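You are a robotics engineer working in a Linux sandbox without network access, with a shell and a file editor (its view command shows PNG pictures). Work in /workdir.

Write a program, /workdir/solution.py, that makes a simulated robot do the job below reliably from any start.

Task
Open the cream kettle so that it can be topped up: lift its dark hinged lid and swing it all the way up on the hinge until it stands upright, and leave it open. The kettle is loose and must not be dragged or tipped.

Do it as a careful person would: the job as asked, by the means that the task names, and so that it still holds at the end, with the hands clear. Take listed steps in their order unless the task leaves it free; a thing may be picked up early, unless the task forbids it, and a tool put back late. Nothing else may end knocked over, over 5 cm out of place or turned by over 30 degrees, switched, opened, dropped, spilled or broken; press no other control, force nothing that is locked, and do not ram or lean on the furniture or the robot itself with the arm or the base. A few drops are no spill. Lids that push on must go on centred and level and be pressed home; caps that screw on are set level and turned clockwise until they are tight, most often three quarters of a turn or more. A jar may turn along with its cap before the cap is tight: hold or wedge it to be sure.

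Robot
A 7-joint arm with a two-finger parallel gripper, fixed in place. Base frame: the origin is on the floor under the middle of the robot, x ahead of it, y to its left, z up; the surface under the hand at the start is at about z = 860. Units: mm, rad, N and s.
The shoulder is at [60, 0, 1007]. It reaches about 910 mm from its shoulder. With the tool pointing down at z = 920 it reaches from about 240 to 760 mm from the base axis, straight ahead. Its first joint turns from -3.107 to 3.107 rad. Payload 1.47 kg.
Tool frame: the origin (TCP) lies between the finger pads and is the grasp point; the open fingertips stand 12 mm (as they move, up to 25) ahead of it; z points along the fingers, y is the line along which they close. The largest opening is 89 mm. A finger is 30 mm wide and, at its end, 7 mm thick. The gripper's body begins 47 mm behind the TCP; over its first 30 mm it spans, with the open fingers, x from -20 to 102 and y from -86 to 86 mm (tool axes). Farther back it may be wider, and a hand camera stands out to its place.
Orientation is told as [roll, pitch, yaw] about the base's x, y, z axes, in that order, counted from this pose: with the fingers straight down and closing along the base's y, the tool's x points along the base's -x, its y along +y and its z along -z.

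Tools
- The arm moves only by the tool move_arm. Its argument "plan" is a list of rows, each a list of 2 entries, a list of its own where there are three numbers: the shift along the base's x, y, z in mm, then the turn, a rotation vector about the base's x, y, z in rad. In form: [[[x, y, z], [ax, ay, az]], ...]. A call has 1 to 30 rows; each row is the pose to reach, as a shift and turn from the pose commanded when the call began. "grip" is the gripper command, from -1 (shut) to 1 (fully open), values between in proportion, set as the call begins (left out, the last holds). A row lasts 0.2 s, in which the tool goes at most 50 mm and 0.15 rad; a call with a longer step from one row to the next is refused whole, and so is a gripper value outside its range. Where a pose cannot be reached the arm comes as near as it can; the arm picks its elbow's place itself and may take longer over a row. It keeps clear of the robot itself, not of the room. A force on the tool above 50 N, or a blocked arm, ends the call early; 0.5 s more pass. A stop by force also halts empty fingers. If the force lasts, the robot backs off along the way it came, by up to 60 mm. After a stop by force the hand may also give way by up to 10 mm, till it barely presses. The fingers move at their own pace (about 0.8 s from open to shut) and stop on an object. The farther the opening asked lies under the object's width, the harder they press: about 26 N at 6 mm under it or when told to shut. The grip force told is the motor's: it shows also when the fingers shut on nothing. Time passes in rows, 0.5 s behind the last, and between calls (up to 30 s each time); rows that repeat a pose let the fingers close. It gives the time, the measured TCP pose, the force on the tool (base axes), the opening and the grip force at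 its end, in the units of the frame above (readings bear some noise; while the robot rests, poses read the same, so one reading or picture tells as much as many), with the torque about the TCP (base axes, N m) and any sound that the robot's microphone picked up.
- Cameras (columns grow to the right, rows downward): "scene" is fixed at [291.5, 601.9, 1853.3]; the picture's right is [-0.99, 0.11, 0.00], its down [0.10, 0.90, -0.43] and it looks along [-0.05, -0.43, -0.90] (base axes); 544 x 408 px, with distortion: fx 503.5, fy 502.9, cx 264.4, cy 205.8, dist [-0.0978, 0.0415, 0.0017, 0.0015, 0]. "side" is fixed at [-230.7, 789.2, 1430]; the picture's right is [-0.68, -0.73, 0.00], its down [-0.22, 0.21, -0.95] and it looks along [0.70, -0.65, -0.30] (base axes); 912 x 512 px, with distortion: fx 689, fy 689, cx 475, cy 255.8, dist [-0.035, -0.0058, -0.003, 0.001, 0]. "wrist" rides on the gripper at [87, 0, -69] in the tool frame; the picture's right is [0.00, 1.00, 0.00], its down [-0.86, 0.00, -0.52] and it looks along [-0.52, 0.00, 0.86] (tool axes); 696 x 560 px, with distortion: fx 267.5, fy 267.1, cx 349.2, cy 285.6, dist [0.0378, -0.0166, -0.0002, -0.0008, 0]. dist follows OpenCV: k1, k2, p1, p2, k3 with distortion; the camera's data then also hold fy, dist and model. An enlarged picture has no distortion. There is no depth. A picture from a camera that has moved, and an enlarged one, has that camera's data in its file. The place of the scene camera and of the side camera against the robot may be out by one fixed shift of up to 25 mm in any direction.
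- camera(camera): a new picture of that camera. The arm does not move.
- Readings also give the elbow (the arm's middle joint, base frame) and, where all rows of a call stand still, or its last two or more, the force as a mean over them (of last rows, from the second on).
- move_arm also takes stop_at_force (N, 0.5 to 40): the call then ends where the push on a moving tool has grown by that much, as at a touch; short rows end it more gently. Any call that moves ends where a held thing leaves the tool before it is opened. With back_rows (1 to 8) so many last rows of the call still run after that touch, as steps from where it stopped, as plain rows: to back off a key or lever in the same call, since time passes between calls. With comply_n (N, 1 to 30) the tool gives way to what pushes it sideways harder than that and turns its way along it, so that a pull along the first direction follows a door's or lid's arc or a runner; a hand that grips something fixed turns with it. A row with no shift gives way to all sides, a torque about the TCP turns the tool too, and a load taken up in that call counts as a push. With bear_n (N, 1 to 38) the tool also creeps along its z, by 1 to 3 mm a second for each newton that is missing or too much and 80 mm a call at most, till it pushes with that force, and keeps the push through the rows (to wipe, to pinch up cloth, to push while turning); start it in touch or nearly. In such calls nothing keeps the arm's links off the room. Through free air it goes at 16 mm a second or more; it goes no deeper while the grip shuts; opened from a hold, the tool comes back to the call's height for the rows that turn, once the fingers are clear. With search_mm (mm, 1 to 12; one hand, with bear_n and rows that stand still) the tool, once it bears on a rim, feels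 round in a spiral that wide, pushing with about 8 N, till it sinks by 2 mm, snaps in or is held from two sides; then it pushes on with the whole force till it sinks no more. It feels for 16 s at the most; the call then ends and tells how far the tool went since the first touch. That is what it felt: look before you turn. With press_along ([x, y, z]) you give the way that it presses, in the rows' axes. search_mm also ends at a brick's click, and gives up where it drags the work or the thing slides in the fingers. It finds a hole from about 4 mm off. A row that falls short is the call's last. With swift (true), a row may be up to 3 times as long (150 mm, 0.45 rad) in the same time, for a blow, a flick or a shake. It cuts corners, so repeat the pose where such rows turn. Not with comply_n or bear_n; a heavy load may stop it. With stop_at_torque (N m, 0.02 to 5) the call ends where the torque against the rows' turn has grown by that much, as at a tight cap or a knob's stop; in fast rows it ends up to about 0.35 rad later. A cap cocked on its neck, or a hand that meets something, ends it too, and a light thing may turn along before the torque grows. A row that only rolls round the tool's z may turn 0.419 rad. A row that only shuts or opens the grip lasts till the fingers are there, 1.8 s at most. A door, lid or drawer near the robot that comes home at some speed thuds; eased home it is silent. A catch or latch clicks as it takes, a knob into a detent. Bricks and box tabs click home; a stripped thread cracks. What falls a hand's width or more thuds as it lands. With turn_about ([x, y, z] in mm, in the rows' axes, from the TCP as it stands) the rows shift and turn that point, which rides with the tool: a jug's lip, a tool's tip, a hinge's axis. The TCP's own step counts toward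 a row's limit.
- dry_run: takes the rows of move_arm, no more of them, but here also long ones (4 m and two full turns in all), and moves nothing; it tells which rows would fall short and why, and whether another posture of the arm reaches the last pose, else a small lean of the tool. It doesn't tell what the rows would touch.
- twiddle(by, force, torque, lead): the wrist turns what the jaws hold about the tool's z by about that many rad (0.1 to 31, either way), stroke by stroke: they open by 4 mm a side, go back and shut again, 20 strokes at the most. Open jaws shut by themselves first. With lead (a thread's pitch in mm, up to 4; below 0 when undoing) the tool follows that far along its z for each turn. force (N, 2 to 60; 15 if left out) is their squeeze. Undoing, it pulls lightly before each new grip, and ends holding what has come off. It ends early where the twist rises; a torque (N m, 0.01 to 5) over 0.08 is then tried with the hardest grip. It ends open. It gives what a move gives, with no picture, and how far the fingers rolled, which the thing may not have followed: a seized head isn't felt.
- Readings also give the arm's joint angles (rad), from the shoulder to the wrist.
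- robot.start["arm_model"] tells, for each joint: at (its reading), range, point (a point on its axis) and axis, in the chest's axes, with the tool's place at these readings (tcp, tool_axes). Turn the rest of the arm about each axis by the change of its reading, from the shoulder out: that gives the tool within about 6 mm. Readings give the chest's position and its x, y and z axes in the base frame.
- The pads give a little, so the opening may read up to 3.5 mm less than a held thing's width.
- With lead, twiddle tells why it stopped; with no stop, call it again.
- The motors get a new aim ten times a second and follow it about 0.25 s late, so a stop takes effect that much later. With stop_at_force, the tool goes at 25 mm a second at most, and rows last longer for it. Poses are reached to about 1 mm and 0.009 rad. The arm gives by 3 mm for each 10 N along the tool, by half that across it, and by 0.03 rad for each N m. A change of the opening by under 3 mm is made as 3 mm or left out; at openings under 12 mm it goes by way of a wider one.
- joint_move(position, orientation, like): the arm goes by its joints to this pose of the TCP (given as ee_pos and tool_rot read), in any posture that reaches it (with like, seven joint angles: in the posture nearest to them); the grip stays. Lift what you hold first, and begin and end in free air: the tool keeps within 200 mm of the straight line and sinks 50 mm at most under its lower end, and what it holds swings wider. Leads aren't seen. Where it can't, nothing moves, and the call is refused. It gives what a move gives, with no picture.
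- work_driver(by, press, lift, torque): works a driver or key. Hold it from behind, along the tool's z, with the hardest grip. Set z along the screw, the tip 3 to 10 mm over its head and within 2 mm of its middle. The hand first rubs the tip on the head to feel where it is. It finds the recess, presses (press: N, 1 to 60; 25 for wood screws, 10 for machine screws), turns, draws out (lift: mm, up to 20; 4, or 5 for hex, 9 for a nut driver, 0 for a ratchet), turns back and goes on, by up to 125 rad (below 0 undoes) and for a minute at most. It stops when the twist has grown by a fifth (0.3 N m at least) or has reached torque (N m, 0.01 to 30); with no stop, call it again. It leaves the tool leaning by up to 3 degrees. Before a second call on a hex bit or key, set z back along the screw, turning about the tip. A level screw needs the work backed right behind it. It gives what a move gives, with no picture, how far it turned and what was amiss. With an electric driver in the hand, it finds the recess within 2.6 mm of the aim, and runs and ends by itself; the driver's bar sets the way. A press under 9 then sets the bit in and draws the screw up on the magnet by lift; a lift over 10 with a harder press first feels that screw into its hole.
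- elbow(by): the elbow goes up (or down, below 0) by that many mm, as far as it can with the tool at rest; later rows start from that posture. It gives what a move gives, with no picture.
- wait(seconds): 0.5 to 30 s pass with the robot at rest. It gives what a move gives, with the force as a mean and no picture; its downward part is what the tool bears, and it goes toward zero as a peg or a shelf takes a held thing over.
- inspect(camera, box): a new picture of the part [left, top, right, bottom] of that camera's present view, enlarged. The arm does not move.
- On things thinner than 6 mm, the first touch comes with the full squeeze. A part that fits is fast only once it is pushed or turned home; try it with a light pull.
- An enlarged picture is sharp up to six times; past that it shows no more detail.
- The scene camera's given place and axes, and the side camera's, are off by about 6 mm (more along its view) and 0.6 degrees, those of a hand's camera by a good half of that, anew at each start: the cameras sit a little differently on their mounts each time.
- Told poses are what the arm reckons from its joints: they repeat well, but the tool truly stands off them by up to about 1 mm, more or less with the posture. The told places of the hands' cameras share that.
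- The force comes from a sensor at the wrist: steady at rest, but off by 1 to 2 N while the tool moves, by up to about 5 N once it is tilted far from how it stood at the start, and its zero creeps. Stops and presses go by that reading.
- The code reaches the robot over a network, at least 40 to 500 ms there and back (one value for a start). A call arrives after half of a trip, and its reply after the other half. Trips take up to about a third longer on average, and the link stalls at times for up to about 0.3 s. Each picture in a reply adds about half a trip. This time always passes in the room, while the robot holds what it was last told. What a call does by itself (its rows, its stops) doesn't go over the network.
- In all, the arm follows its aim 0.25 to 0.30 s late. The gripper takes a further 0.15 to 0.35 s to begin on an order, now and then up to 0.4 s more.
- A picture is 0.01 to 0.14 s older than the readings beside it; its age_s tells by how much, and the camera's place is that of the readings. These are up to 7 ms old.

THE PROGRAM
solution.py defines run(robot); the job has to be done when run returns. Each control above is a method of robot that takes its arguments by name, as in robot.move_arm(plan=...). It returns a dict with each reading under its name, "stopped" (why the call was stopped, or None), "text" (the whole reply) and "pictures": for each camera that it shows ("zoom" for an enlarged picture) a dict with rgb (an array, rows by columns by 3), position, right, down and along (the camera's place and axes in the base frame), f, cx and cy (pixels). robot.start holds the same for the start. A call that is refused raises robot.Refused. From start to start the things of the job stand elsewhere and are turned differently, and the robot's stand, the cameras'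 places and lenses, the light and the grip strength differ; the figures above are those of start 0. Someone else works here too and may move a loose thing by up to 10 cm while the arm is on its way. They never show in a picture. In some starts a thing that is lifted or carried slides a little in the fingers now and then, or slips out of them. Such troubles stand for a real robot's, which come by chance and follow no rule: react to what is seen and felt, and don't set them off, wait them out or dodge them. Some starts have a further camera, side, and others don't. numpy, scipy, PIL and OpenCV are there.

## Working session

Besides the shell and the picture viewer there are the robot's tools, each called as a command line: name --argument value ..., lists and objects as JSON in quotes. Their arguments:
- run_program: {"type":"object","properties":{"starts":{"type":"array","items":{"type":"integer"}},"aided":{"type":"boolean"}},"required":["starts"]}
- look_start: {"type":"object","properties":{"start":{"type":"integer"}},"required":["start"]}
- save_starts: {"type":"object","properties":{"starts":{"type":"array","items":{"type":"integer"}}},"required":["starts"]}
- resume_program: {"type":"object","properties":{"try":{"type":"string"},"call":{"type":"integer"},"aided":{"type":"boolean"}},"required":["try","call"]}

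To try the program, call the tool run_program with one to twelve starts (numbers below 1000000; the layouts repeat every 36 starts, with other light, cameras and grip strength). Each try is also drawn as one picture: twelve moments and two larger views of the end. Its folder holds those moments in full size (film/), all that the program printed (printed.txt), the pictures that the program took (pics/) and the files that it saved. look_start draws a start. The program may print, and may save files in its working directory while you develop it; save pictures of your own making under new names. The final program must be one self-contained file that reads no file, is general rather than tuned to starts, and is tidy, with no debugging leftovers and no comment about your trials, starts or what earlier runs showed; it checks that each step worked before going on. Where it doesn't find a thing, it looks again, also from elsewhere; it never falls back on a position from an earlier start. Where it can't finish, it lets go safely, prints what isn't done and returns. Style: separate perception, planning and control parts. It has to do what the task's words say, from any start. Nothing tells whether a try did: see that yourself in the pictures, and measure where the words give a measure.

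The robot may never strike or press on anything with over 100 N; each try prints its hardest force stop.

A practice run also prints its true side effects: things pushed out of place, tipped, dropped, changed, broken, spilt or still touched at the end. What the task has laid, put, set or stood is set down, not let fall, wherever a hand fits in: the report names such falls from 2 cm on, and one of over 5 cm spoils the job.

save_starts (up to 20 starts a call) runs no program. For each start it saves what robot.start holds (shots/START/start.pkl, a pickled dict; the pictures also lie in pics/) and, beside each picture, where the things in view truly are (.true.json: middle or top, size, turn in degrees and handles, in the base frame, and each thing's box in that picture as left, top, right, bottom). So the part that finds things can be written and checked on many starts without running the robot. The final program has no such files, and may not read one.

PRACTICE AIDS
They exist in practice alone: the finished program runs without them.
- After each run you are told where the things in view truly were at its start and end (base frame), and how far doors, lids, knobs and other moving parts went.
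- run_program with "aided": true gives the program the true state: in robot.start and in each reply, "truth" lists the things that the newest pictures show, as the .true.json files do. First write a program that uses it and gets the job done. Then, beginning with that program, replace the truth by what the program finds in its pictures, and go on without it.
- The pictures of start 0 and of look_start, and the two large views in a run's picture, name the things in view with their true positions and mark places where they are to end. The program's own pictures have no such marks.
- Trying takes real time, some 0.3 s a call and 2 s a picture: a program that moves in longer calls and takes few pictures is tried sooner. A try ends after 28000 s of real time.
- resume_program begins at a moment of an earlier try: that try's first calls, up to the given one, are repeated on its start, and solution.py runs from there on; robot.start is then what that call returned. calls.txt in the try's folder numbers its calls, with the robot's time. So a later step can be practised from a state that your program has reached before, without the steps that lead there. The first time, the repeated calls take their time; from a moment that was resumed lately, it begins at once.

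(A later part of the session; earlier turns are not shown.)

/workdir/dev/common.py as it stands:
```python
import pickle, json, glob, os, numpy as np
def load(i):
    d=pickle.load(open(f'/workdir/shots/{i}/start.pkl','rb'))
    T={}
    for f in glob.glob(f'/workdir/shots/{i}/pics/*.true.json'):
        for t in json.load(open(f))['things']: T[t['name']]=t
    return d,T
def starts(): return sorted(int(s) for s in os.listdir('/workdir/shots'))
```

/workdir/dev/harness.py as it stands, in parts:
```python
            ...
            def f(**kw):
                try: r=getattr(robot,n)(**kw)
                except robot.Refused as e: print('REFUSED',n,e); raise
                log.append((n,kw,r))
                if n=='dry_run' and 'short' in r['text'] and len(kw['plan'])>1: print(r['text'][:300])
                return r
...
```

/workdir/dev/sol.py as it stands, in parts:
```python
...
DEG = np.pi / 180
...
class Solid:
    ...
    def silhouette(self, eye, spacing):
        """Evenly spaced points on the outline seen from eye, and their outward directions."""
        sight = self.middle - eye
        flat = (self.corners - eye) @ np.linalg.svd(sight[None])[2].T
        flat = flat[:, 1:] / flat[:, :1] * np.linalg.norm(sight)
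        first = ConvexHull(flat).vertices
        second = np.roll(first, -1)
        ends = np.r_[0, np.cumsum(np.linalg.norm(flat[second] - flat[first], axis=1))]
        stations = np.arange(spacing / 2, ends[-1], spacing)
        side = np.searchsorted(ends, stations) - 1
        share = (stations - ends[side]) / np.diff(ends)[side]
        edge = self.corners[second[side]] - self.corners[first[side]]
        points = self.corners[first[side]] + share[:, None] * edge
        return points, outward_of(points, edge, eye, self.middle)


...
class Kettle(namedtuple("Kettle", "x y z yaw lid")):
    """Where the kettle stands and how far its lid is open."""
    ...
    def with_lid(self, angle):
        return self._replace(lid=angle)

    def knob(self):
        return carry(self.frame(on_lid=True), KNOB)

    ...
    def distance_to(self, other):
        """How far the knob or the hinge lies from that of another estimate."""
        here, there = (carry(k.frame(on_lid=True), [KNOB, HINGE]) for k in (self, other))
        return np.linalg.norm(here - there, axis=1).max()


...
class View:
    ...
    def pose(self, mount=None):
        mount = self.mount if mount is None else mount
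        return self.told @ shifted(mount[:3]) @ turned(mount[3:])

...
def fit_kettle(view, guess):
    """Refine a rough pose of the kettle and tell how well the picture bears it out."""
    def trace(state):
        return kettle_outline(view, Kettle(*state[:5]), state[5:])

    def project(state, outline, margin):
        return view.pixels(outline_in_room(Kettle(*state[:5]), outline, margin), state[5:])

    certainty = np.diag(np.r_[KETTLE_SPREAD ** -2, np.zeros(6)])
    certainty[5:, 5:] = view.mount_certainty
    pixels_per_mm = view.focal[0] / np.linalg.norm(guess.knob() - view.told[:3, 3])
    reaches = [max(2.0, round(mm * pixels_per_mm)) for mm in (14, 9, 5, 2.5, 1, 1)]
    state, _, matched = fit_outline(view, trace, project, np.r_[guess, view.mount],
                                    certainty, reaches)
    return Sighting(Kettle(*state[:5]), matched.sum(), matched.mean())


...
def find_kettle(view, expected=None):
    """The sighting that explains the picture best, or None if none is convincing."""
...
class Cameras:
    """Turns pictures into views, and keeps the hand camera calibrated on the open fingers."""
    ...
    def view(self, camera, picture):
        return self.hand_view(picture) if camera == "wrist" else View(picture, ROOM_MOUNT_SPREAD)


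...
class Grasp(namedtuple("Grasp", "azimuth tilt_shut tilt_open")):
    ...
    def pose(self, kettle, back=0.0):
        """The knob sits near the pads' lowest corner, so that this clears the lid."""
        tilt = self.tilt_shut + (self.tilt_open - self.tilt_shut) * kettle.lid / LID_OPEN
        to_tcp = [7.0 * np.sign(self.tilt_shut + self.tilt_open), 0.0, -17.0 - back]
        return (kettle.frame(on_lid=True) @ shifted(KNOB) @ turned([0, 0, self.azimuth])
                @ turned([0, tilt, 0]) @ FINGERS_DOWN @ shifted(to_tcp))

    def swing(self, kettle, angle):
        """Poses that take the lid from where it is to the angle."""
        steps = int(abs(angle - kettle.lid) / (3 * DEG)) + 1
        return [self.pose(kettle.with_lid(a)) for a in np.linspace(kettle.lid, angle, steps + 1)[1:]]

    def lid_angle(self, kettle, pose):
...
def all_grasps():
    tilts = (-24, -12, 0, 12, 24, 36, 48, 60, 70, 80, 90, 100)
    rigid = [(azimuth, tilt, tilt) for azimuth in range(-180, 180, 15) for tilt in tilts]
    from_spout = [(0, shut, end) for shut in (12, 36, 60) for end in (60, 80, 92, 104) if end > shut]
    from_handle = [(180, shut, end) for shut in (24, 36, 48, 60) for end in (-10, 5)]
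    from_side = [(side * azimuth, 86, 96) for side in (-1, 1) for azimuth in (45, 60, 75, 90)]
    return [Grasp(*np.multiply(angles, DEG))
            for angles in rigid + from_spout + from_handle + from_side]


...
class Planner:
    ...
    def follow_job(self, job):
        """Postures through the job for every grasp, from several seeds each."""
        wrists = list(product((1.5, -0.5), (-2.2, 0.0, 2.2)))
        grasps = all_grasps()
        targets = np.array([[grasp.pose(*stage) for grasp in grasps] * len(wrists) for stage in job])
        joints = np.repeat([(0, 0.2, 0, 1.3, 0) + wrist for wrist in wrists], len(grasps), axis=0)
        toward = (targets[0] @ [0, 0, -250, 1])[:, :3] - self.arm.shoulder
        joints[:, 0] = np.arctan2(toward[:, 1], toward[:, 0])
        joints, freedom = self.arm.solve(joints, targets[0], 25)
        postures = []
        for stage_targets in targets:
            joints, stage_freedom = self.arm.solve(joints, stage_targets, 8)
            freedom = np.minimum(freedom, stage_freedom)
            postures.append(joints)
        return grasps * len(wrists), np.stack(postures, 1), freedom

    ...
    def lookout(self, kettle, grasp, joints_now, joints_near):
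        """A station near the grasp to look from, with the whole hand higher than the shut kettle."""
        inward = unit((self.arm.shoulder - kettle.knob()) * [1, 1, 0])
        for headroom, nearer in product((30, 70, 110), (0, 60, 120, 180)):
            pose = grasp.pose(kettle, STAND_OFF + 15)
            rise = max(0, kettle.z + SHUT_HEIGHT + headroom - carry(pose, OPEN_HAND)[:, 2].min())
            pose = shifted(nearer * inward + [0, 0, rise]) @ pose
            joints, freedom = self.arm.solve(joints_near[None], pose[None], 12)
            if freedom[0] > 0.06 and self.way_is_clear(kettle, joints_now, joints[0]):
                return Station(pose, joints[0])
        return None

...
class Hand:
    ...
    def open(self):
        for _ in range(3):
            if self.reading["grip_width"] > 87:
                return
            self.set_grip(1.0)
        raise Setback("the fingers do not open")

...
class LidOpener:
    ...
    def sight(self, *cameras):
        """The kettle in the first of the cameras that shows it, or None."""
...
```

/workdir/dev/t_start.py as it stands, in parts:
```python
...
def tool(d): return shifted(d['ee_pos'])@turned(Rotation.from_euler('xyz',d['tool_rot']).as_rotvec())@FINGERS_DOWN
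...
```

run_program --starts '[111,113,115,116,117,118,122,123,124,125,127,131]' --aided false

```text
start 111: the program ran to its end; ended at 43 s after 28 calls; force stops 0; side effects: none; picture: runs/015_start111/film.png
truly, at the start (base frame, mm): kettle lid middle [611.0, 370.0, 1059.0], turned to -0.0 degrees (shut 0.0, open 82.0); kettle middle [594.0, 348.0, 958.0], turned -125.0 degrees
truly, at the end (base frame, mm): kettle lid middle [582.0, 330.0, 1116.0], turned to 82.0 degrees (shut 0.0, open 82.0); kettle middle [594.0, 348.0, 958.0], turned -125.0 degrees; kettle switch middle [501.0, 384.0, 882.0], turned to 0.0 degrees (shut 0.0, open 14.0)
truly, parts that move: kettle lid turns from 0 (shut) to 82 (open) degrees: -0 at the start, -0 to 82 on the way, 82 at the end; kettle switch turns from 0 (shut) to 14 (open) degrees: -0 at the start, -0 to -0 on the way, 0 at the end; cauldron handle turns from 0 (shut) to 207 (open) degrees: -0 at the start, -0 to -0 on the way, -0 at the end
  scene 604.6 365.5 860.3 y54.8 l0.2 n182 0.99
  wrist 610.4 373.8 859.7 y54.4 l-0.4 n201 0.88
  wrist 612.7 375.2 859.2 y54.5 l0.5 n157 0.97
 grasp [180.  24.   5.]
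  wrist 612.9 374.7 859.2 y54.5 l0.5 n158 0.99
  wrist 613.1 374.9 859.9 y54.4 l0.0 n127 0.98
  wrist 613.1 374.8 860.0 y54.4 l-0.2 n71 0.93
  wrist 613.5 375.9 860.1 y54.7 l83.8 n199 0.95
  wrist 613.6 376.1 859.5 y54.8 l83.2 n112 0.91
The kettle's lid stands open.
grip:-0.1 8:1.1 79:-0.4 80:-0.9 81:-0.5 82:-0.8 83:-0.6

start 113: the program ran to its end; ended at 55 s after 28 calls; force stops 0; side effects: none; picture: runs/015_start113/film.png
truly, at the start (base frame, mm): kettle lid middle [537.0, 491.0, 1059.0], turned to -0.0 degrees (shut 0.0, open 82.0); kettle middle [558.0, 473.0, 958.0], turned -40.0 degrees; kettle switch middle [515.0, 383.0, 882.0], turned to -0.0 degrees (shut 0.0, open 14.0)
truly, at the end (base frame, mm): kettle lid middle [575.0, 459.0, 1116.0], turned to 81.9 degrees (shut 0.0, open 82.0); kettle middle [558.0, 473.0, 958.0], turned -40.0 degrees; salt drum lid middle [801.0, 538.0, 996.0], turned -57.0 degrees; kettle switch middle [514.0, 384.0, 882.0], turned to 0.0 degrees (shut 0.0, open 14.0); cauldron handle middle [914.0, 366.0, 993.0], turned to -0.0 degrees (shut 0.0, open 207.0); salt drum middle [801.0, 538.0, 928.0], turned -57.0 degrees
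truly, parts that move: kettle lid turns from 0 (shut) to 82 (open) degrees: -0 at the start, -0 to 82 on the way, 81.9 at the end; kettle switch turns from 0 (shut) to 14 (open) degrees: -0 at the start, -0 to -0 on the way, 0 at the end; grinder head turns from 0 (shut) to 360 (open) degrees: 0 at the start, 0 to 0 on the way, 0 at the end; cauldron handle turns from 0 (shut) to 207 (open) degrees: -0 at the start, -0 to -0 on the way, -0 at the end
  scene 541.9 497.3 865.1 y140.5 l-0.4 n199 0.94
  wrist 532.3 491.9 859.3 y140.5 l0.5 n241 0.93
  wrist 532.7 492.2 860.6 y140.3 l-1.3 n168 0.93
 grasp [75. 36. 36.]
  wrist 532.9 491.8 859.6 y140.2 l-0.3 n153 0.91
  wrist 532.8 491.8 859.9 y140.3 l-0.2 n144 1.00
  wrist 533.1 492.0 859.6 y140.3 l0.1 n146 0.99
  wrist 533.7 492.7 859.5 y139.7 l81.2 n182 0.78
  wrist 532.3 493.3 858.9 y139.7 l83.0 n193 0.84
The kettle's lid stands open.
grip:-0.2 8:-0.1 79:0.1 80:0.3 81:0.0 82:-0.0 83:1.8

start 115: the program ran to its end; ended at 48 s after 28 calls; force stops 0; side effects: none; picture: runs/015_start115/film.png
truly, at the start (base frame, mm): kettle lid middle [292.0, 609.0, 1059.0], turned to -0.0 degrees (shut 0.0, open 82.0); kettle middle [264.0, 606.0, 958.0], turned -172.0 degrees
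truly, at the end (base frame, mm): kettle lid middle [243.0, 603.0, 1116.0], turned to 81.9 degrees (shut 0.0, open 82.0); kettle middle [264.0, 606.0, 958.0], turned -172.0 degrees; kettle switch middle [227.0, 698.0, 882.0], turned to 0.0 degrees (shut 0.0, open 14.0)
truly, parts that move: kettle lid turns from 0 (shut) to 82 (open) degrees: -0 at the start, -0 to 82 on the way, 81.9 at the end; kettle switch turns from 0 (shut) to 14 (open) degrees: -0 at the start, -0 to -0 on the way, 0 at the end
  scene 304.1 620.7 861.7 y8.0 l1.5 n195 0.96
  wrist 293.7 608.9 860.0 y8.3 l-0.7 n237 0.99
  wrist 295.6 610.2 859.5 y8.1 l-1.3 n176 0.98
 grasp [-90.  24.  24.]
  wrist 295.5 610.2 859.4 y8.0 l-1.0 n172 0.97
  wrist 295.7 610.0 859.4 y8.0 l-0.9 n151 0.97
  wrist 295.3 609.7 859.3 y8.0 l-0.7 n147 0.96
  wrist 294.9 610.4 859.7 y8.5 l79.7 n151 0.66
  wrist 297.0 610.6 861.0 y8.4 l87.1 n189 0.87
The kettle's lid stands open.
grip:0.4 8:0.7 79:0.8 80:0.7 81:0.9 82:1.5 83:1.0

start 116: the program ran to its end; ended at 46 s after 28 calls; force stops 0; side effects: none; picture: runs/015_start116/film.png
truly, at the start (base frame, mm): kettle lid middle [332.0, 565.0, 1059.0], turned to -0.0 degrees (shut 0.0, open 82.0); kettle middle [339.0, 538.0, 958.0], turned -75.0 degrees
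truly, at the end (base frame, mm): kettle lid middle [345.0, 518.0, 1116.0], turned to 81.7 degrees (shut 0.0, open 82.0); kettle middle [339.0, 539.0, 958.0], turned -75.0 degrees; kettle switch middle [252.0, 491.0, 882.0], turned to 0.0 degrees (shut 0.0, open 14.0)
truly, parts that move: kettle lid turns from 0 (shut) to 82 (open) degrees: -0 at the start, -0 to 82 on the way, 81.7 at the end; kettle switch turns from 0 (shut) to 14 (open) degrees: -0 at the start, -0 to -0 on the way, 0 at the end
  scene 331.0 579.0 863.8 y104.5 l-0.5 n206 0.99
  wrist 329.7 567.8 860.5 y104.9 l-0.2 n243 0.97
  wrist 331.6 568.1 860.6 y104.6 l-0.4 n176 0.96
 grasp [150.  24.  24.]
  wrist 332.0 568.1 860.9 y104.6 l-0.7 n159 0.95
  wrist 331.9 568.2 860.9 y104.5 l-0.5 n148 0.96
  wrist 331.5 568.5 860.7 y104.6 l-0.5 n91 0.95
  wrist 332.6 569.2 859.6 y104.6 l82.7 n138 0.77
  wrist 333.7 569.7 859.5 y104.1 l84.2 n99 0.87
The kettle's lid stands open.
grip:-0.6 8:-0.6 79:0.5 80:-0.7 81:0.4 82:-0.0 83:2.1

start 117: the program ran to its end; ended at 52 s after 29 calls; force stops 0; side effects: none; picture: runs/015_start117/film.png
truly, at the start (base frame, mm): kettle lid middle [507.0, 525.0, 1059.0], turned to -0.0 degrees (shut 0.0, open 82.0); kettle middle [533.0, 513.0, 958.0], turned -23.0 degrees
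truly, at the end (base frame, mm): kettle lid middle [554.0, 505.0, 1116.0], turned to 82.0 degrees (shut 0.0, open 82.0); kettle middle [534.0, 513.0, 958.0], turned -22.0 degrees; salt drum lid middle [765.0, 432.0, 996.0], turned -57.0 degrees; salt drum middle [765.0, 432.0, 928.0], turned -57.0 degrees; kettle switch middle [519.0, 415.0, 882.0], turned to 0.0 degrees (shut 0.0, open 14.0); cauldron handle middle [879.0, 260.0, 993.0], turned to -0.0 degrees (shut 0.0, open 207.0); cauldron lid middle [934.0, 263.0, 1040.0], turned -33.0 degrees; grinder head middle [750.0, 686.0, 976.0], turned to 0.0 degrees (shut 0.0, open 360.0)
truly, parts that move: kettle lid turns from 0 (shut) to 82 (open) degrees: -0 at the start, -0 to 82 on the way, 82 at the end; kettle switch turns from 0 (shut) to 14 (open) degrees: -0 at the start, -0 to -0 on the way, 0 at the end; grinder head turns from 0 (shut) to 360 (open) degrees: 0 at the start, 0 to 0 on the way, 0 at the end; cauldron handle turns from 0 (shut) to 207 (open) degrees: -0 at the start, -0 to -0 on the way, -0 at the end
  scene 519.2 530.8 862.3 y157.4 l-0.8 n204 0.97
  wrist 502.4 525.1 860.7 y157.4 l0.5 n237 0.99
  wrist 504.4 525.0 860.8 y157.1 l-0.4 n161 0.94
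 grasp [90. 48. 48.]
  wrist 504.4 525.4 860.9 y156.9 l-0.7 n145 0.92
  wrist 504.9 525.3 860.7 y157.0 l-0.5 n123 0.86
  wrist 504.7 525.6 860.9 y156.9 l-0.4 n110 0.88
  wrist 505.2 524.9 860.3 y157.6 l81.1 n168 0.80
  wrist 503.0 525.9 858.9 y157.7 l82.7 n176 0.81
The kettle's lid stands open.
grip:-0.1 8:-2.1 79:0.8 80:0.2 81:-0.0 82:1.6 83:1.6

start 118: the program ran to its end; ended at 48 s after 27 calls; force stops 0; side effects: none; picture: runs/015_start118/film.png
truly, at the start (base frame, mm): kettle lid middle [520.0, 633.0, 1059.0], turned to -0.0 degrees (shut 0.0, open 82.0); kettle middle [543.0, 618.0, 958.0], turned -32.0 degrees
truly, at the end (base frame, mm): kettle lid middle [562.0, 606.0, 1116.0], turned to 82.0 degrees (shut 0.0, open 82.0); kettle middle [543.0, 617.0, 958.0], turned -32.0 degrees; salt drum lid middle [871.0, 467.0, 996.0], turned -57.0 degrees; kettle switch middle [512.0, 523.0, 882.0], turned to 0.0 degrees (shut 0.0, open 14.0); salt drum middle [871.0, 467.0, 928.0], turned -57.0 degrees; grinder head middle [856.0, 721.0, 976.0], turned to 0.0 degrees (shut 0.0, open 360.0)
truly, parts that move: kettle lid turns from 0 (shut) to 82 (open) degrees: -0 at the start, -0 to 82 on the way, 82 at the end; kettle switch turns from 0 (shut) to 14 (open) degrees: -0 at the start, -0 to -0 on the way, 0 at the end; grinder head turns from 0 (shut) to 360 (open) degrees: 0 at the start, 0 to 0 on the way, 0 at the end
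  scene 512.9 644.2 861.4 y147.6 l1.2 n193 0.91
  wrist 518.6 637.8 858.2 y147.4 l-0.2 n227 0.93
  wrist 517.0 634.8 861.0 y147.6 l-0.8 n155 0.96
 grasp [90. 48. 48.]
  wrist 517.1 635.0 860.9 y147.6 l-0.8 n150 0.96
  wrist 517.1 635.0 860.8 y147.7 l-0.9 n131 0.94
  wrist 516.9 634.9 861.2 y147.7 l-0.9 n112 0.98
  wrist 517.3 635.4 859.1 y147.6 l82.0 n169 0.83
  wrist 515.4 636.0 858.6 y147.9 l83.3 n159 0.83
The kettle's lid stands open.
grip:-0.4 8:-1.8 79:1.1 80:1.4 81:1.5 82:3.1

start 122: the program ran to its end; ended at 55 s after 29 calls; force stops 0; side effects: none; picture: runs/015_start122/film.png
truly, at the start (base frame, mm): kettle lid middle [397.0, 394.0, 1059.0], turned to -0.0 degrees (shut 0.0, open 82.0); kettle middle [418.0, 412.0, 958.0], turned 42.0 degrees
truly, at the end (base frame, mm): kettle lid middle [435.0, 428.0, 1116.0], turned to 81.9 degrees (shut 0.0, open 82.0); kettle middle [419.0, 413.0, 958.0], turned 43.0 degrees; salt drum lid middle [730.0, 467.0, 996.0], turned -57.0 degrees; kettle switch middle [502.0, 358.0, 882.0], turned to 0.0 degrees (shut 0.0, open 14.0)
truly, parts that move: kettle lid turns from 0 (shut) to 82 (open) degrees: -0 at the start, -0 to 81.9 on the way, 81.9 at the end; kettle switch turns from 0 (shut) to 14 (open) degrees: -0 at the start, -0 to -0 on the way, 0 at the end; grinder head turns from 0 (shut) to 360 (open) degrees: 0 at the start, 0 to 0 on the way, 0 at the end; cauldron handle turns from 0 (shut) to 207 (open) degrees: -0 at the start, -0 to -0 on the way, -0 at the end
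  scene 389.8 378.7 863.8 y222.2 l-1.0 n209 0.99
  wrist 394.0 391.1 860.0 y222.3 l0.4 n150 0.99
  wrist 394.2 391.9 862.1 y222.2 l-0.4 n144 0.97
 grasp [45. 86. 96.]
  wrist 394.0 391.8 861.2 y222.1 l-0.3 n121 0.88
  wrist 393.9 392.0 861.6 y222.1 l-0.4 n106 0.90
  wrist 394.5 392.3 861.3 y222.0 l-0.2 n89 0.99
  wrist 396.3 392.0 860.6 y223.6 l83.0 n181 0.84
  wrist 395.7 394.4 861.4 y222.3 l80.9 n231 0.91
The kettle's lid stands open.
grip:-0.7 8:0.2 79:0.3 80:-0.7 81:-0.6 82:-1.0 83:-0.2

start 123: the program ran to its end; ended at 54 s after 28 calls; force stops 0; side effects: none; picture: runs/015_start123/film.png
truly, at the start (base frame, mm): kettle lid middle [317.0, 320.0, 1059.0], turned to -0.0 degrees (shut 0.0, open 82.0); kettle middle [297.0, 339.0, 958.0], turned 138.0 degrees
truly, at the end (base frame, mm): kettle lid middle [280.0, 353.0, 1116.0], turned to 81.7 degrees (shut 0.0, open 82.0); kettle middle [297.0, 339.0, 958.0], turned 139.0 degrees; kettle switch middle [343.0, 427.0, 882.0], turned to 0.0 degrees (shut 0.0, open 14.0)
truly, parts that move: kettle lid turns from 0 (shut) to 82 (open) degrees: -0 at the start, -0 to 82 on the way, 81.7 at the end; kettle switch turns from 0 (shut) to 14 (open) degrees: -0 at the start, -0 to -0 on the way, 0 at the end
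  scene 321.3 320.9 865.5 y318.2 l0.9 n198 0.98
  wrist 320.1 316.6 860.6 y318.1 l-0.5 n218 0.96
  wrist 320.0 318.0 861.4 y318.3 l-1.5 n178 0.96
 grasp [-30.  36.  36.]
  wrist 320.0 317.9 860.3 y318.2 l-0.8 n161 0.94
  wrist 319.9 318.0 860.3 y318.2 l-0.7 n150 0.98
  wrist 319.9 317.3 860.5 y318.1 l-0.6 n156 1.00
  wrist 320.9 318.0 858.6 y318.3 l81.9 n164 0.68
  wrist 322.1 317.1 858.2 y318.5 l83.3 n187 0.95
The kettle's lid stands open.
grip:-0.3 8:0.2 79:2.2 80:1.5 81:1.1 82:2.4 83:3.3

start 124: the program ran to its end; ended at 57 s after 30 calls; force stops 0; side effects: none; picture: runs/015_start124/film.png
truly, at the start (base frame, mm): kettle lid middle [706.0, 3.0, 1059.0], turned to -0.0 degrees (shut 0.0, open 82.0); kettle middle [706.0, 31.0, 958.0], turned 92.0 degrees
truly, at the end (base frame, mm): kettle lid middle [705.0, 54.0, 1116.0], turned to 82.0 degrees (shut 0.0, open 82.0); kettle middle [706.0, 32.0, 958.0], turned 92.0 degrees; kettle switch middle [802.0, 59.0, 882.0], turned to 0.0 degrees (shut 0.0, open 14.0)
truly, parts that move: kettle lid turns from 0 (shut) to 82 (open) degrees: -0 at the start, -0 to 82 on the way, 82 at the end; kettle switch turns from 0 (shut) to 14 (open) degrees: -0 at the start, -0 to -0 on the way, 0 at the end; cauldron handle turns from 0 (shut) to 207 (open) degrees: -0 at the start, -0 to -0 on the way, -0 at the end; grinder head turns from 0 (shut) to 360 (open) degrees: 0 at the start, 0 to 0 on the way, 0 at the end
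  scene 710.2 8.0 861.1 y272.1 l-1.3 n209 0.92
  wrist 706.5 -1.2 861.7 y272.0 l-0.5 n244 0.99
  wrist 707.3 -0.0 860.0 y272.0 l0.0 n152 0.93
 grasp [-45.  36.  36.]
  wrist 707.2 0.1 859.7 y271.9 l0.4 n151 0.98
  wrist 707.4 -0.3 860.7 y271.9 l-0.1 n150 0.98
  wrist 707.3 -0.6 861.1 y271.9 l-0.5 n140 0.92
  wrist 707.1 -0.1 860.9 y272.0 l80.9 n170 0.60
  wrist 707.2 -2.1 859.1 y272.2 l81.5 n173 0.71
The kettle's lid stands open.
grip:-0.2 8:-0.4 79:0.4 80:0.4 81:-0.0 82:-0.2 83:1.2

start 125: the program ran to its end; ended at 51 s after 28 calls; force stops 0; side effects: none; picture: runs/015_start125/film.png
truly, at the start (base frame, mm): kettle lid middle [329.0, 582.0, 1059.0], turned to -0.0 degrees (shut 0.0, open 82.0); kettle middle [325.0, 554.0, 958.0], turned -98.0 degrees; kettle switch middle [226.0, 544.0, 882.0], turned to -0.0 degrees (shut 0.0, open 14.0)
truly, at the end (base frame, mm): kettle lid middle [322.0, 532.0, 1116.0], turned to 82.0 degrees (shut 0.0, open 82.0); kettle middle [325.0, 554.0, 958.0], turned -98.0 degrees; kettle switch middle [226.0, 544.0, 882.0], turned to 0.0 degrees (shut 0.0, open 14.0)
truly, parts that move: kettle lid turns from 0 (shut) to 82 (open) degrees: -0 at the start, -0 to 82 on the way, 82 at the end; kettle switch turns from 0 (shut) to 14 (open) degrees: -0 at the start, -0 to -0 on the way, 0 at the end
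  scene 340.6 585.4 864.5 y82.2 l1.0 n179 0.93
  wrist 330.4 584.6 859.6 y81.9 l-0.6 n220 0.97
  wrist 328.0 584.9 858.9 y82.0 l-0.1 n158 0.96
 grasp [-165.   24.   24.]
  wrist 328.1 584.9 859.2 y82.0 l-0.5 n154 0.94
  wrist 328.4 585.0 859.6 y81.9 l-0.6 n145 0.97
  wrist 328.3 585.2 860.1 y81.8 l-0.6 n80 0.96
  wrist 329.2 586.4 858.1 y81.6 l82.6 n145 0.82
  wrist 328.8 586.2 857.6 y82.1 l83.0 n136 0.92
The kettle's lid stands open.
grip:0.4 8:0.5 79:1.6 80:0.8 81:1.2 82:2.2 83:2.4

start 127: the program ran to its end; ended at 53 s after 28 calls; force stops 0; side effects: none; picture: runs/015_start127/film.png
truly, at the start (base frame, mm): kettle lid middle [593.0, 295.0, 1059.0], turned to -0.0 degrees (shut 0.0, open 82.0); kettle middle [589.0, 267.0, 958.0], turned -97.0 degrees
truly, at the end (base frame, mm): kettle lid middle [586.0, 246.0, 1116.0], turned to 82.0 degrees (shut 0.0, open 82.0); kettle middle [589.0, 268.0, 958.0], turned -97.0 degrees; kettle switch middle [490.0, 256.0, 882.0], turned to 0.0 degrees (shut 0.0, open 14.0)
truly, parts that move: kettle lid turns from 0 (shut) to 82 (open) degrees: -0 at the start, -0 to 82 on the way, 82 at the end; kettle switch turns from 0 (shut) to 14 (open) degrees: -0 at the start, -0 to -0 on the way, 0 at the end; cauldron handle turns from 0 (shut) to 207 (open) degrees: -0 at the start, -0 to -0 on the way, -0 at the end
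  scene 590.8 294.6 864.0 y82.5 l-0.7 n227 1.00
  wrist 591.1 297.3 860.3 y82.5 l-0.1 n228 0.92
  wrist 591.8 300.1 860.3 y82.8 l-0.3 n176 0.96
 grasp [75. 24. 24.]
  wrist 591.9 300.0 860.4 y82.8 l-0.4 n171 0.96
  wrist 591.8 300.0 860.5 y82.8 l-0.3 n157 0.93
  wrist 591.5 300.2 860.9 y82.8 l-0.4 n166 0.96
  wrist 591.9 299.5 861.0 y82.9 l80.6 n204 0.85
  wrist 592.1 301.5 860.9 y82.7 l83.1 n205 0.88
The kettle's lid stands open.
grip:-0.5 8:0.3 79:1.2 80:1.3 81:0.8 82:0.5 83:1.5

start 131: the program ran to its end; ended at 70 s after 28 calls; force stops 0; side effects: none; picture: runs/015_start131/film.png
truly, at the start (base frame, mm): kettle lid middle [640.0, 170.0, 1059.0], turned to -0.0 degrees (shut 0.0, open 82.0); kettle middle [614.0, 160.0, 958.0], turned -159.0 degrees
truly, at the end (base frame, mm): kettle lid middle [593.0, 152.0, 1116.0], turned to 81.9 degrees (shut 0.0, open 82.0); kettle middle [613.0, 161.0, 958.0], turned -159.0 degrees; kettle switch middle [557.0, 242.0, 882.0], turned to 0.0 degrees (shut 0.0, open 14.0)
truly, parts that move: kettle lid turns from 0 (shut) to 82 (open) degrees: -0 at the start, -0 to 81.9 on the way, 81.9 at the end; kettle switch turns from 0 (shut) to 14 (open) degrees: -0 at the start, -0 to -0 on the way, 0 at the end; cauldron handle turns from 0 (shut) to 207 (open) degrees: -0 at the start, -0 to -0 on the way, -0 at the end
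  scene 649.4 173.5 863.8 y21.7 l0.5 n200 0.98
  wrist 640.8 170.7 860.5 y20.6 l-0.4 n206 0.93
  wrist 643.4 171.9 861.1 y20.8 l-0.5 n161 0.79
 grasp [ 45. -24. -24.]
  wrist 643.6 171.8 860.9 y20.8 l-0.5 n147 0.78
  wrist 643.3 172.4 860.8 y20.6 l-0.5 n134 0.79
  wrist 643.5 172.3 860.4 y21.5 l-0.4 n122 0.79
  wrist 641.5 172.8 860.6 y20.2 l81.2 n107 0.66
  wrist 643.3 176.9 860.8 y23.9 l82.1 n51 0.85
The kettle's lid stands open.
grip:-0.1 8:0.1 79:2.7 80:2.9 81:1.4 82:2.0 83:0.6
```

```bash
cd /workdir/dev; python - <<'E'
s=open('sol.py').read()
def rep(a,b):
    global s
    assert s.count(a)==1,a
    s=s.replace(a,b)
rep('''        sight = self.middle - eye
        flat = (self.corners - eye) @ np.linalg.svd(sight[None])[2].T
        flat = flat[:, 1:] / flat[:, :1] * np.linalg.norm(sight)
''','''        sight, rays = self.middle - eye, self.corners - eye
        depths = np.maximum(rays @ sight / (sight @ sight), 0.2)
        flat = rays @ np.linalg.svd(sight[None])[2][1:].T / depths[:, None]
''')
rep('''    pixels_per_mm = view.focal[0] / np.linalg.norm(guess.knob() - view.told[:3, 3])
''','''    pixels_per_mm = view.focal[0] / max(np.linalg.norm(guess.knob() - view.told[:3, 3]), 80.0)
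''')
rep('''        steps = int(abs(angle - kettle.lid) / (3 * DEG)) + 1
        return [self.pose(kettle.with_lid(a)) for a in np.linspace(kettle.lid, angle, steps + 1)[1:]]
''','''        count = int(abs(angle - kettle.lid) / (3 * DEG)) + 2
        return [self.pose(kettle.with_lid(a)) for a in np.linspace(kettle.lid, angle, count)[1:]]
''')
rep('''    from_spout = [(0, shut, end) for shut in (12, 36, 60) for end in (60, 80, 92, 104) if end > shut]
''','''    from_spout = [(0, shut, end) for shut, end in product((12, 36, 60), (60, 80, 92, 104))
                  if end > shut]
''')
rep('''        targets = np.array([[grasp.pose(*stage) for grasp in grasps] * len(wrists) for stage in job])
''','''        targets = np.array([[grasp.pose(*stage) for grasp in grasps] * len(wrists)
                            for stage in job])
''')
rep('''"""A station near the grasp to look from, with the whole hand higher than the shut kettle."""''','''"""A station near the grasp to look from, with the whole hand above the shut kettle."""''')
open('sol.py','w').write(s)
E
awk 'length>100{print FILENAME":"FNR": "length}' sol.py; python -m pyflakes sol.py 2>&1 | head
cat > t_stress.py <<'E'
import pickle,glob,traceback
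from t_start import *
from multiprocessing import Pool
def one(f):
    st,log,looks=pickle.load(open(f,'rb')); rng=np.random.default_rng(len(f)+int(st['ee_pos'][1]))
    E=Cameras(st['pictures']['wrist'],tool(st)); out=[]
    for i,exp,s in looks:
        c=log[i][1]['camera']; v=E.view(c,log[i][2]['pictures'][c])
        if s is None: continue
        k=Kettle(*s[0]); same=find_kettle(v,exp and Kettle(*exp))
        a=rng.uniform(0,6.3); d=rng.uniform(20,100)
        t=time.time()
        r=find_kettle(v,k._replace(x=k.x+d*np.cos(a),y=k.y+d*np.sin(a)))
        out.append('%.1f/%s'%(same.kettle.distance_to(k) if same else -1,'-' if r is None else '%.0f'%r.kettle.distance_to(k)+('(n%d %.2f)'%r[1:] if r.kettle.distance_to(k)>8 else '')))
    return f[8:20]+' '+' '.join(out)
if __name__=='__main__':
    for o in Pool(2).imap(one,sorted(glob.glob('../runs/015_*/log.pkl'))): print(o,flush=True)
E
OMP_NUM_THREADS=1 OPENBLAS_NUM_THREADS=1 timeout 560 python t_stress.py
```

```text
python3.13: No module named pyflakes
015_start111 0.0/0 0.1/0 0.0/0 0.0/0 0.0/0 0.0/0 0.1/0 0.0/0
015_start113 0.0/0 0.0/0 0.0/0 0.0/0 0.0/0 0.0/0 0.0/0 0.1/0
015_start115 0.0/0 0.1/0 0.0/0 0.0/0 0.0/0 0.0/0 0.6/1 1.1/1
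015_start116 0.0/0 0.1/0 0.0/0 0.0/0 0.0/0 0.0/0 0.0/0 0.1/0
015_start117 1.0/1 0.0/0 0.0/0 0.0/0 0.0/0 0.0/0 0.0/0 0.0/0
015_start118 0.0/0 0.0/0 0.0/0 0.0/0 0.0/0 0.0/0 0.1/0 0.0/0
015_start122 0.1/0 0.0/0 0.0/0 0.0/0 0.0/0 0.0/0 0.1/0 0.0/0
015_start123 0.0/0 0.0/0 0.0/0 0.0/0 0.0/0 0.0/0 0.5/0 0.1/0multiprocessing.pool.RemoteTraceback: 
"""
Traceback (most recent call last):
  File "/workdir/dev/t_stress.py", line 5, in one
    st,log,looks=pickle.load(open(f,'rb')); rng=np.random.default_rng(len(f)+int(st['ee_pos'][1]))
                                                ~~~~~~~~~~~~~~~~~~~~~^^^^^^^^^^^^^^^^^^^^^^^^^^^^^
  File "numpy/random/_generator.pyx", line 5082, in numpy.random._generator.default_rng
  File "numpy/random/_pcg64.pyx", line 123, in numpy.random._pcg64.PCG64.__init__
  File "numpy/random/bit_generator.pyx", line 535, in numpy.random.bit_generator.BitGenerator.__init__
  File "numpy/random/bit_generator.pyx", line 315, in numpy.random.bit_generator.SeedSequence.__init__
  File "numpy/random/bit_generator.pyx", line 389, in numpy.random.bit_generator.SeedSequence.get_assembled_entropy
  File "numpy/random/bit_generator.pyx", line 140, in numpy.random.bit_generator._coerce_to_uint32_array
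  File "numpy/random/bit_generator.pyx", line 70, in numpy.random.bit_generator._int_to_uint32_array
ValueError: expected non-negative integer
"""

The above exception was the direct cause of the following exception:

Traceback (most recent call last):
  File "/workdir/dev/t_stress.py", line 17, in <module>
    for o in Pool(2).imap(one,sorted(glob.glob('../runs/015_*/log.pkl'))): print(o,flush=True)
             ~~~~~~~~~~~~^^^^^^^^^^^^^^^^^^^^^^^^^^^^^^^^^^^^^^^^^^^^^^^^
ValueError: expected non-negative integer
```

View /workdir/runs/015_start131/film.png

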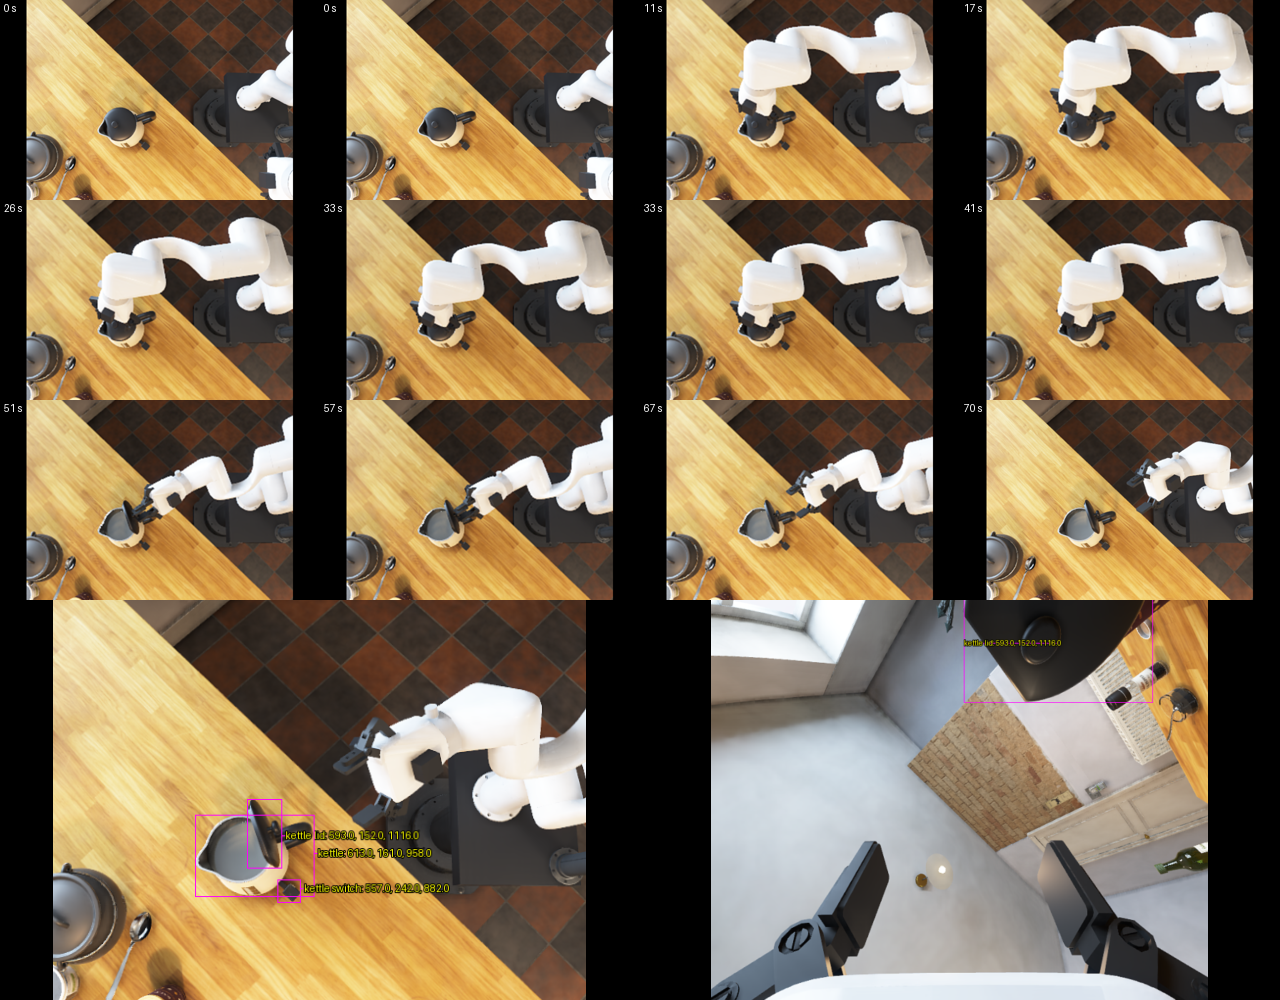

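```bash
cd /workdir/dev; sed -i "s/int(st\['ee_pos'\]\[1\])/abs(int(st['ee_pos'][1]))/; s/log.pkl'))): print/log.pkl'))[8:]): print/" t_stress.py; OMP_NUM_THREADS=1 OPENBLAS_NUM_THREADS=1 timeout 560 python t_stress.py
python - <<'E'
import ast,re
s=open('sol.py').read(); t=ast.parse(s)
names=set()
for n in ast.walk(t):
    if isinstance(n,(ast.FunctionDef,ast.ClassDef)): names.add(n.name)
    if isinstance(n,ast.Name) and isinstance(n.ctx,ast.Store): names.add(n.id)
    if isinstance(n,ast.Attribute) and isinstance(n.ctx,ast.Store): names.add(n.attr)
    if isinstance(n,ast.alias): names.add(n.asname or n.name)
print('unused:',[n for n in names if len(re.findall(r'\b'+n+r'\b',s))<2])
E
grep -n -i -E "truth|pickle|open\(|start [0-9]|trial|earlier" sol.py
```

```text
015_start124 0.1/0 0.0/0 0.0/0 0.0/0 0.0/0 0.8/1 0.2/0 0.1/0
015_start125 0.2/0 0.2/0 0.0/0 0.0/0 0.0/0 0.0/0 0.1/0 0.1/0
015_start127 0.3/0 0.0/0 0.0/0 0.0/0 0.0/0 0.0/0 0.1/0 0.0/0
015_start131 0.7/1 0.1/0 0.0/0 0.0/0 0.0/0 0.0/0 0.1/0 0.0/-
unused: ['run']
756:    def open(self):
786:        self.hand.open()
895:        self.hand.open()
```

```bash
cd /workdir; cp dev/sol.py solution.py; python -m py_compile solution.py && tail -15 solution.py
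```

```text
        if self.kettle.lid < LID_STAYS:
            raise Setback("the lid has fallen shut again")


def run(robot):
    opener = LidOpener(robot)
    for _ in range(ATTEMPTS):
        try:
            opener.attempt()
        except (Setback, robot.Refused) as trouble:
            print(f"Setback: {trouble}")
        else:
            print("The kettle's lid stands open.")
            return
    print("Not done: the kettle's lid has not been seen to stand upright.")
```

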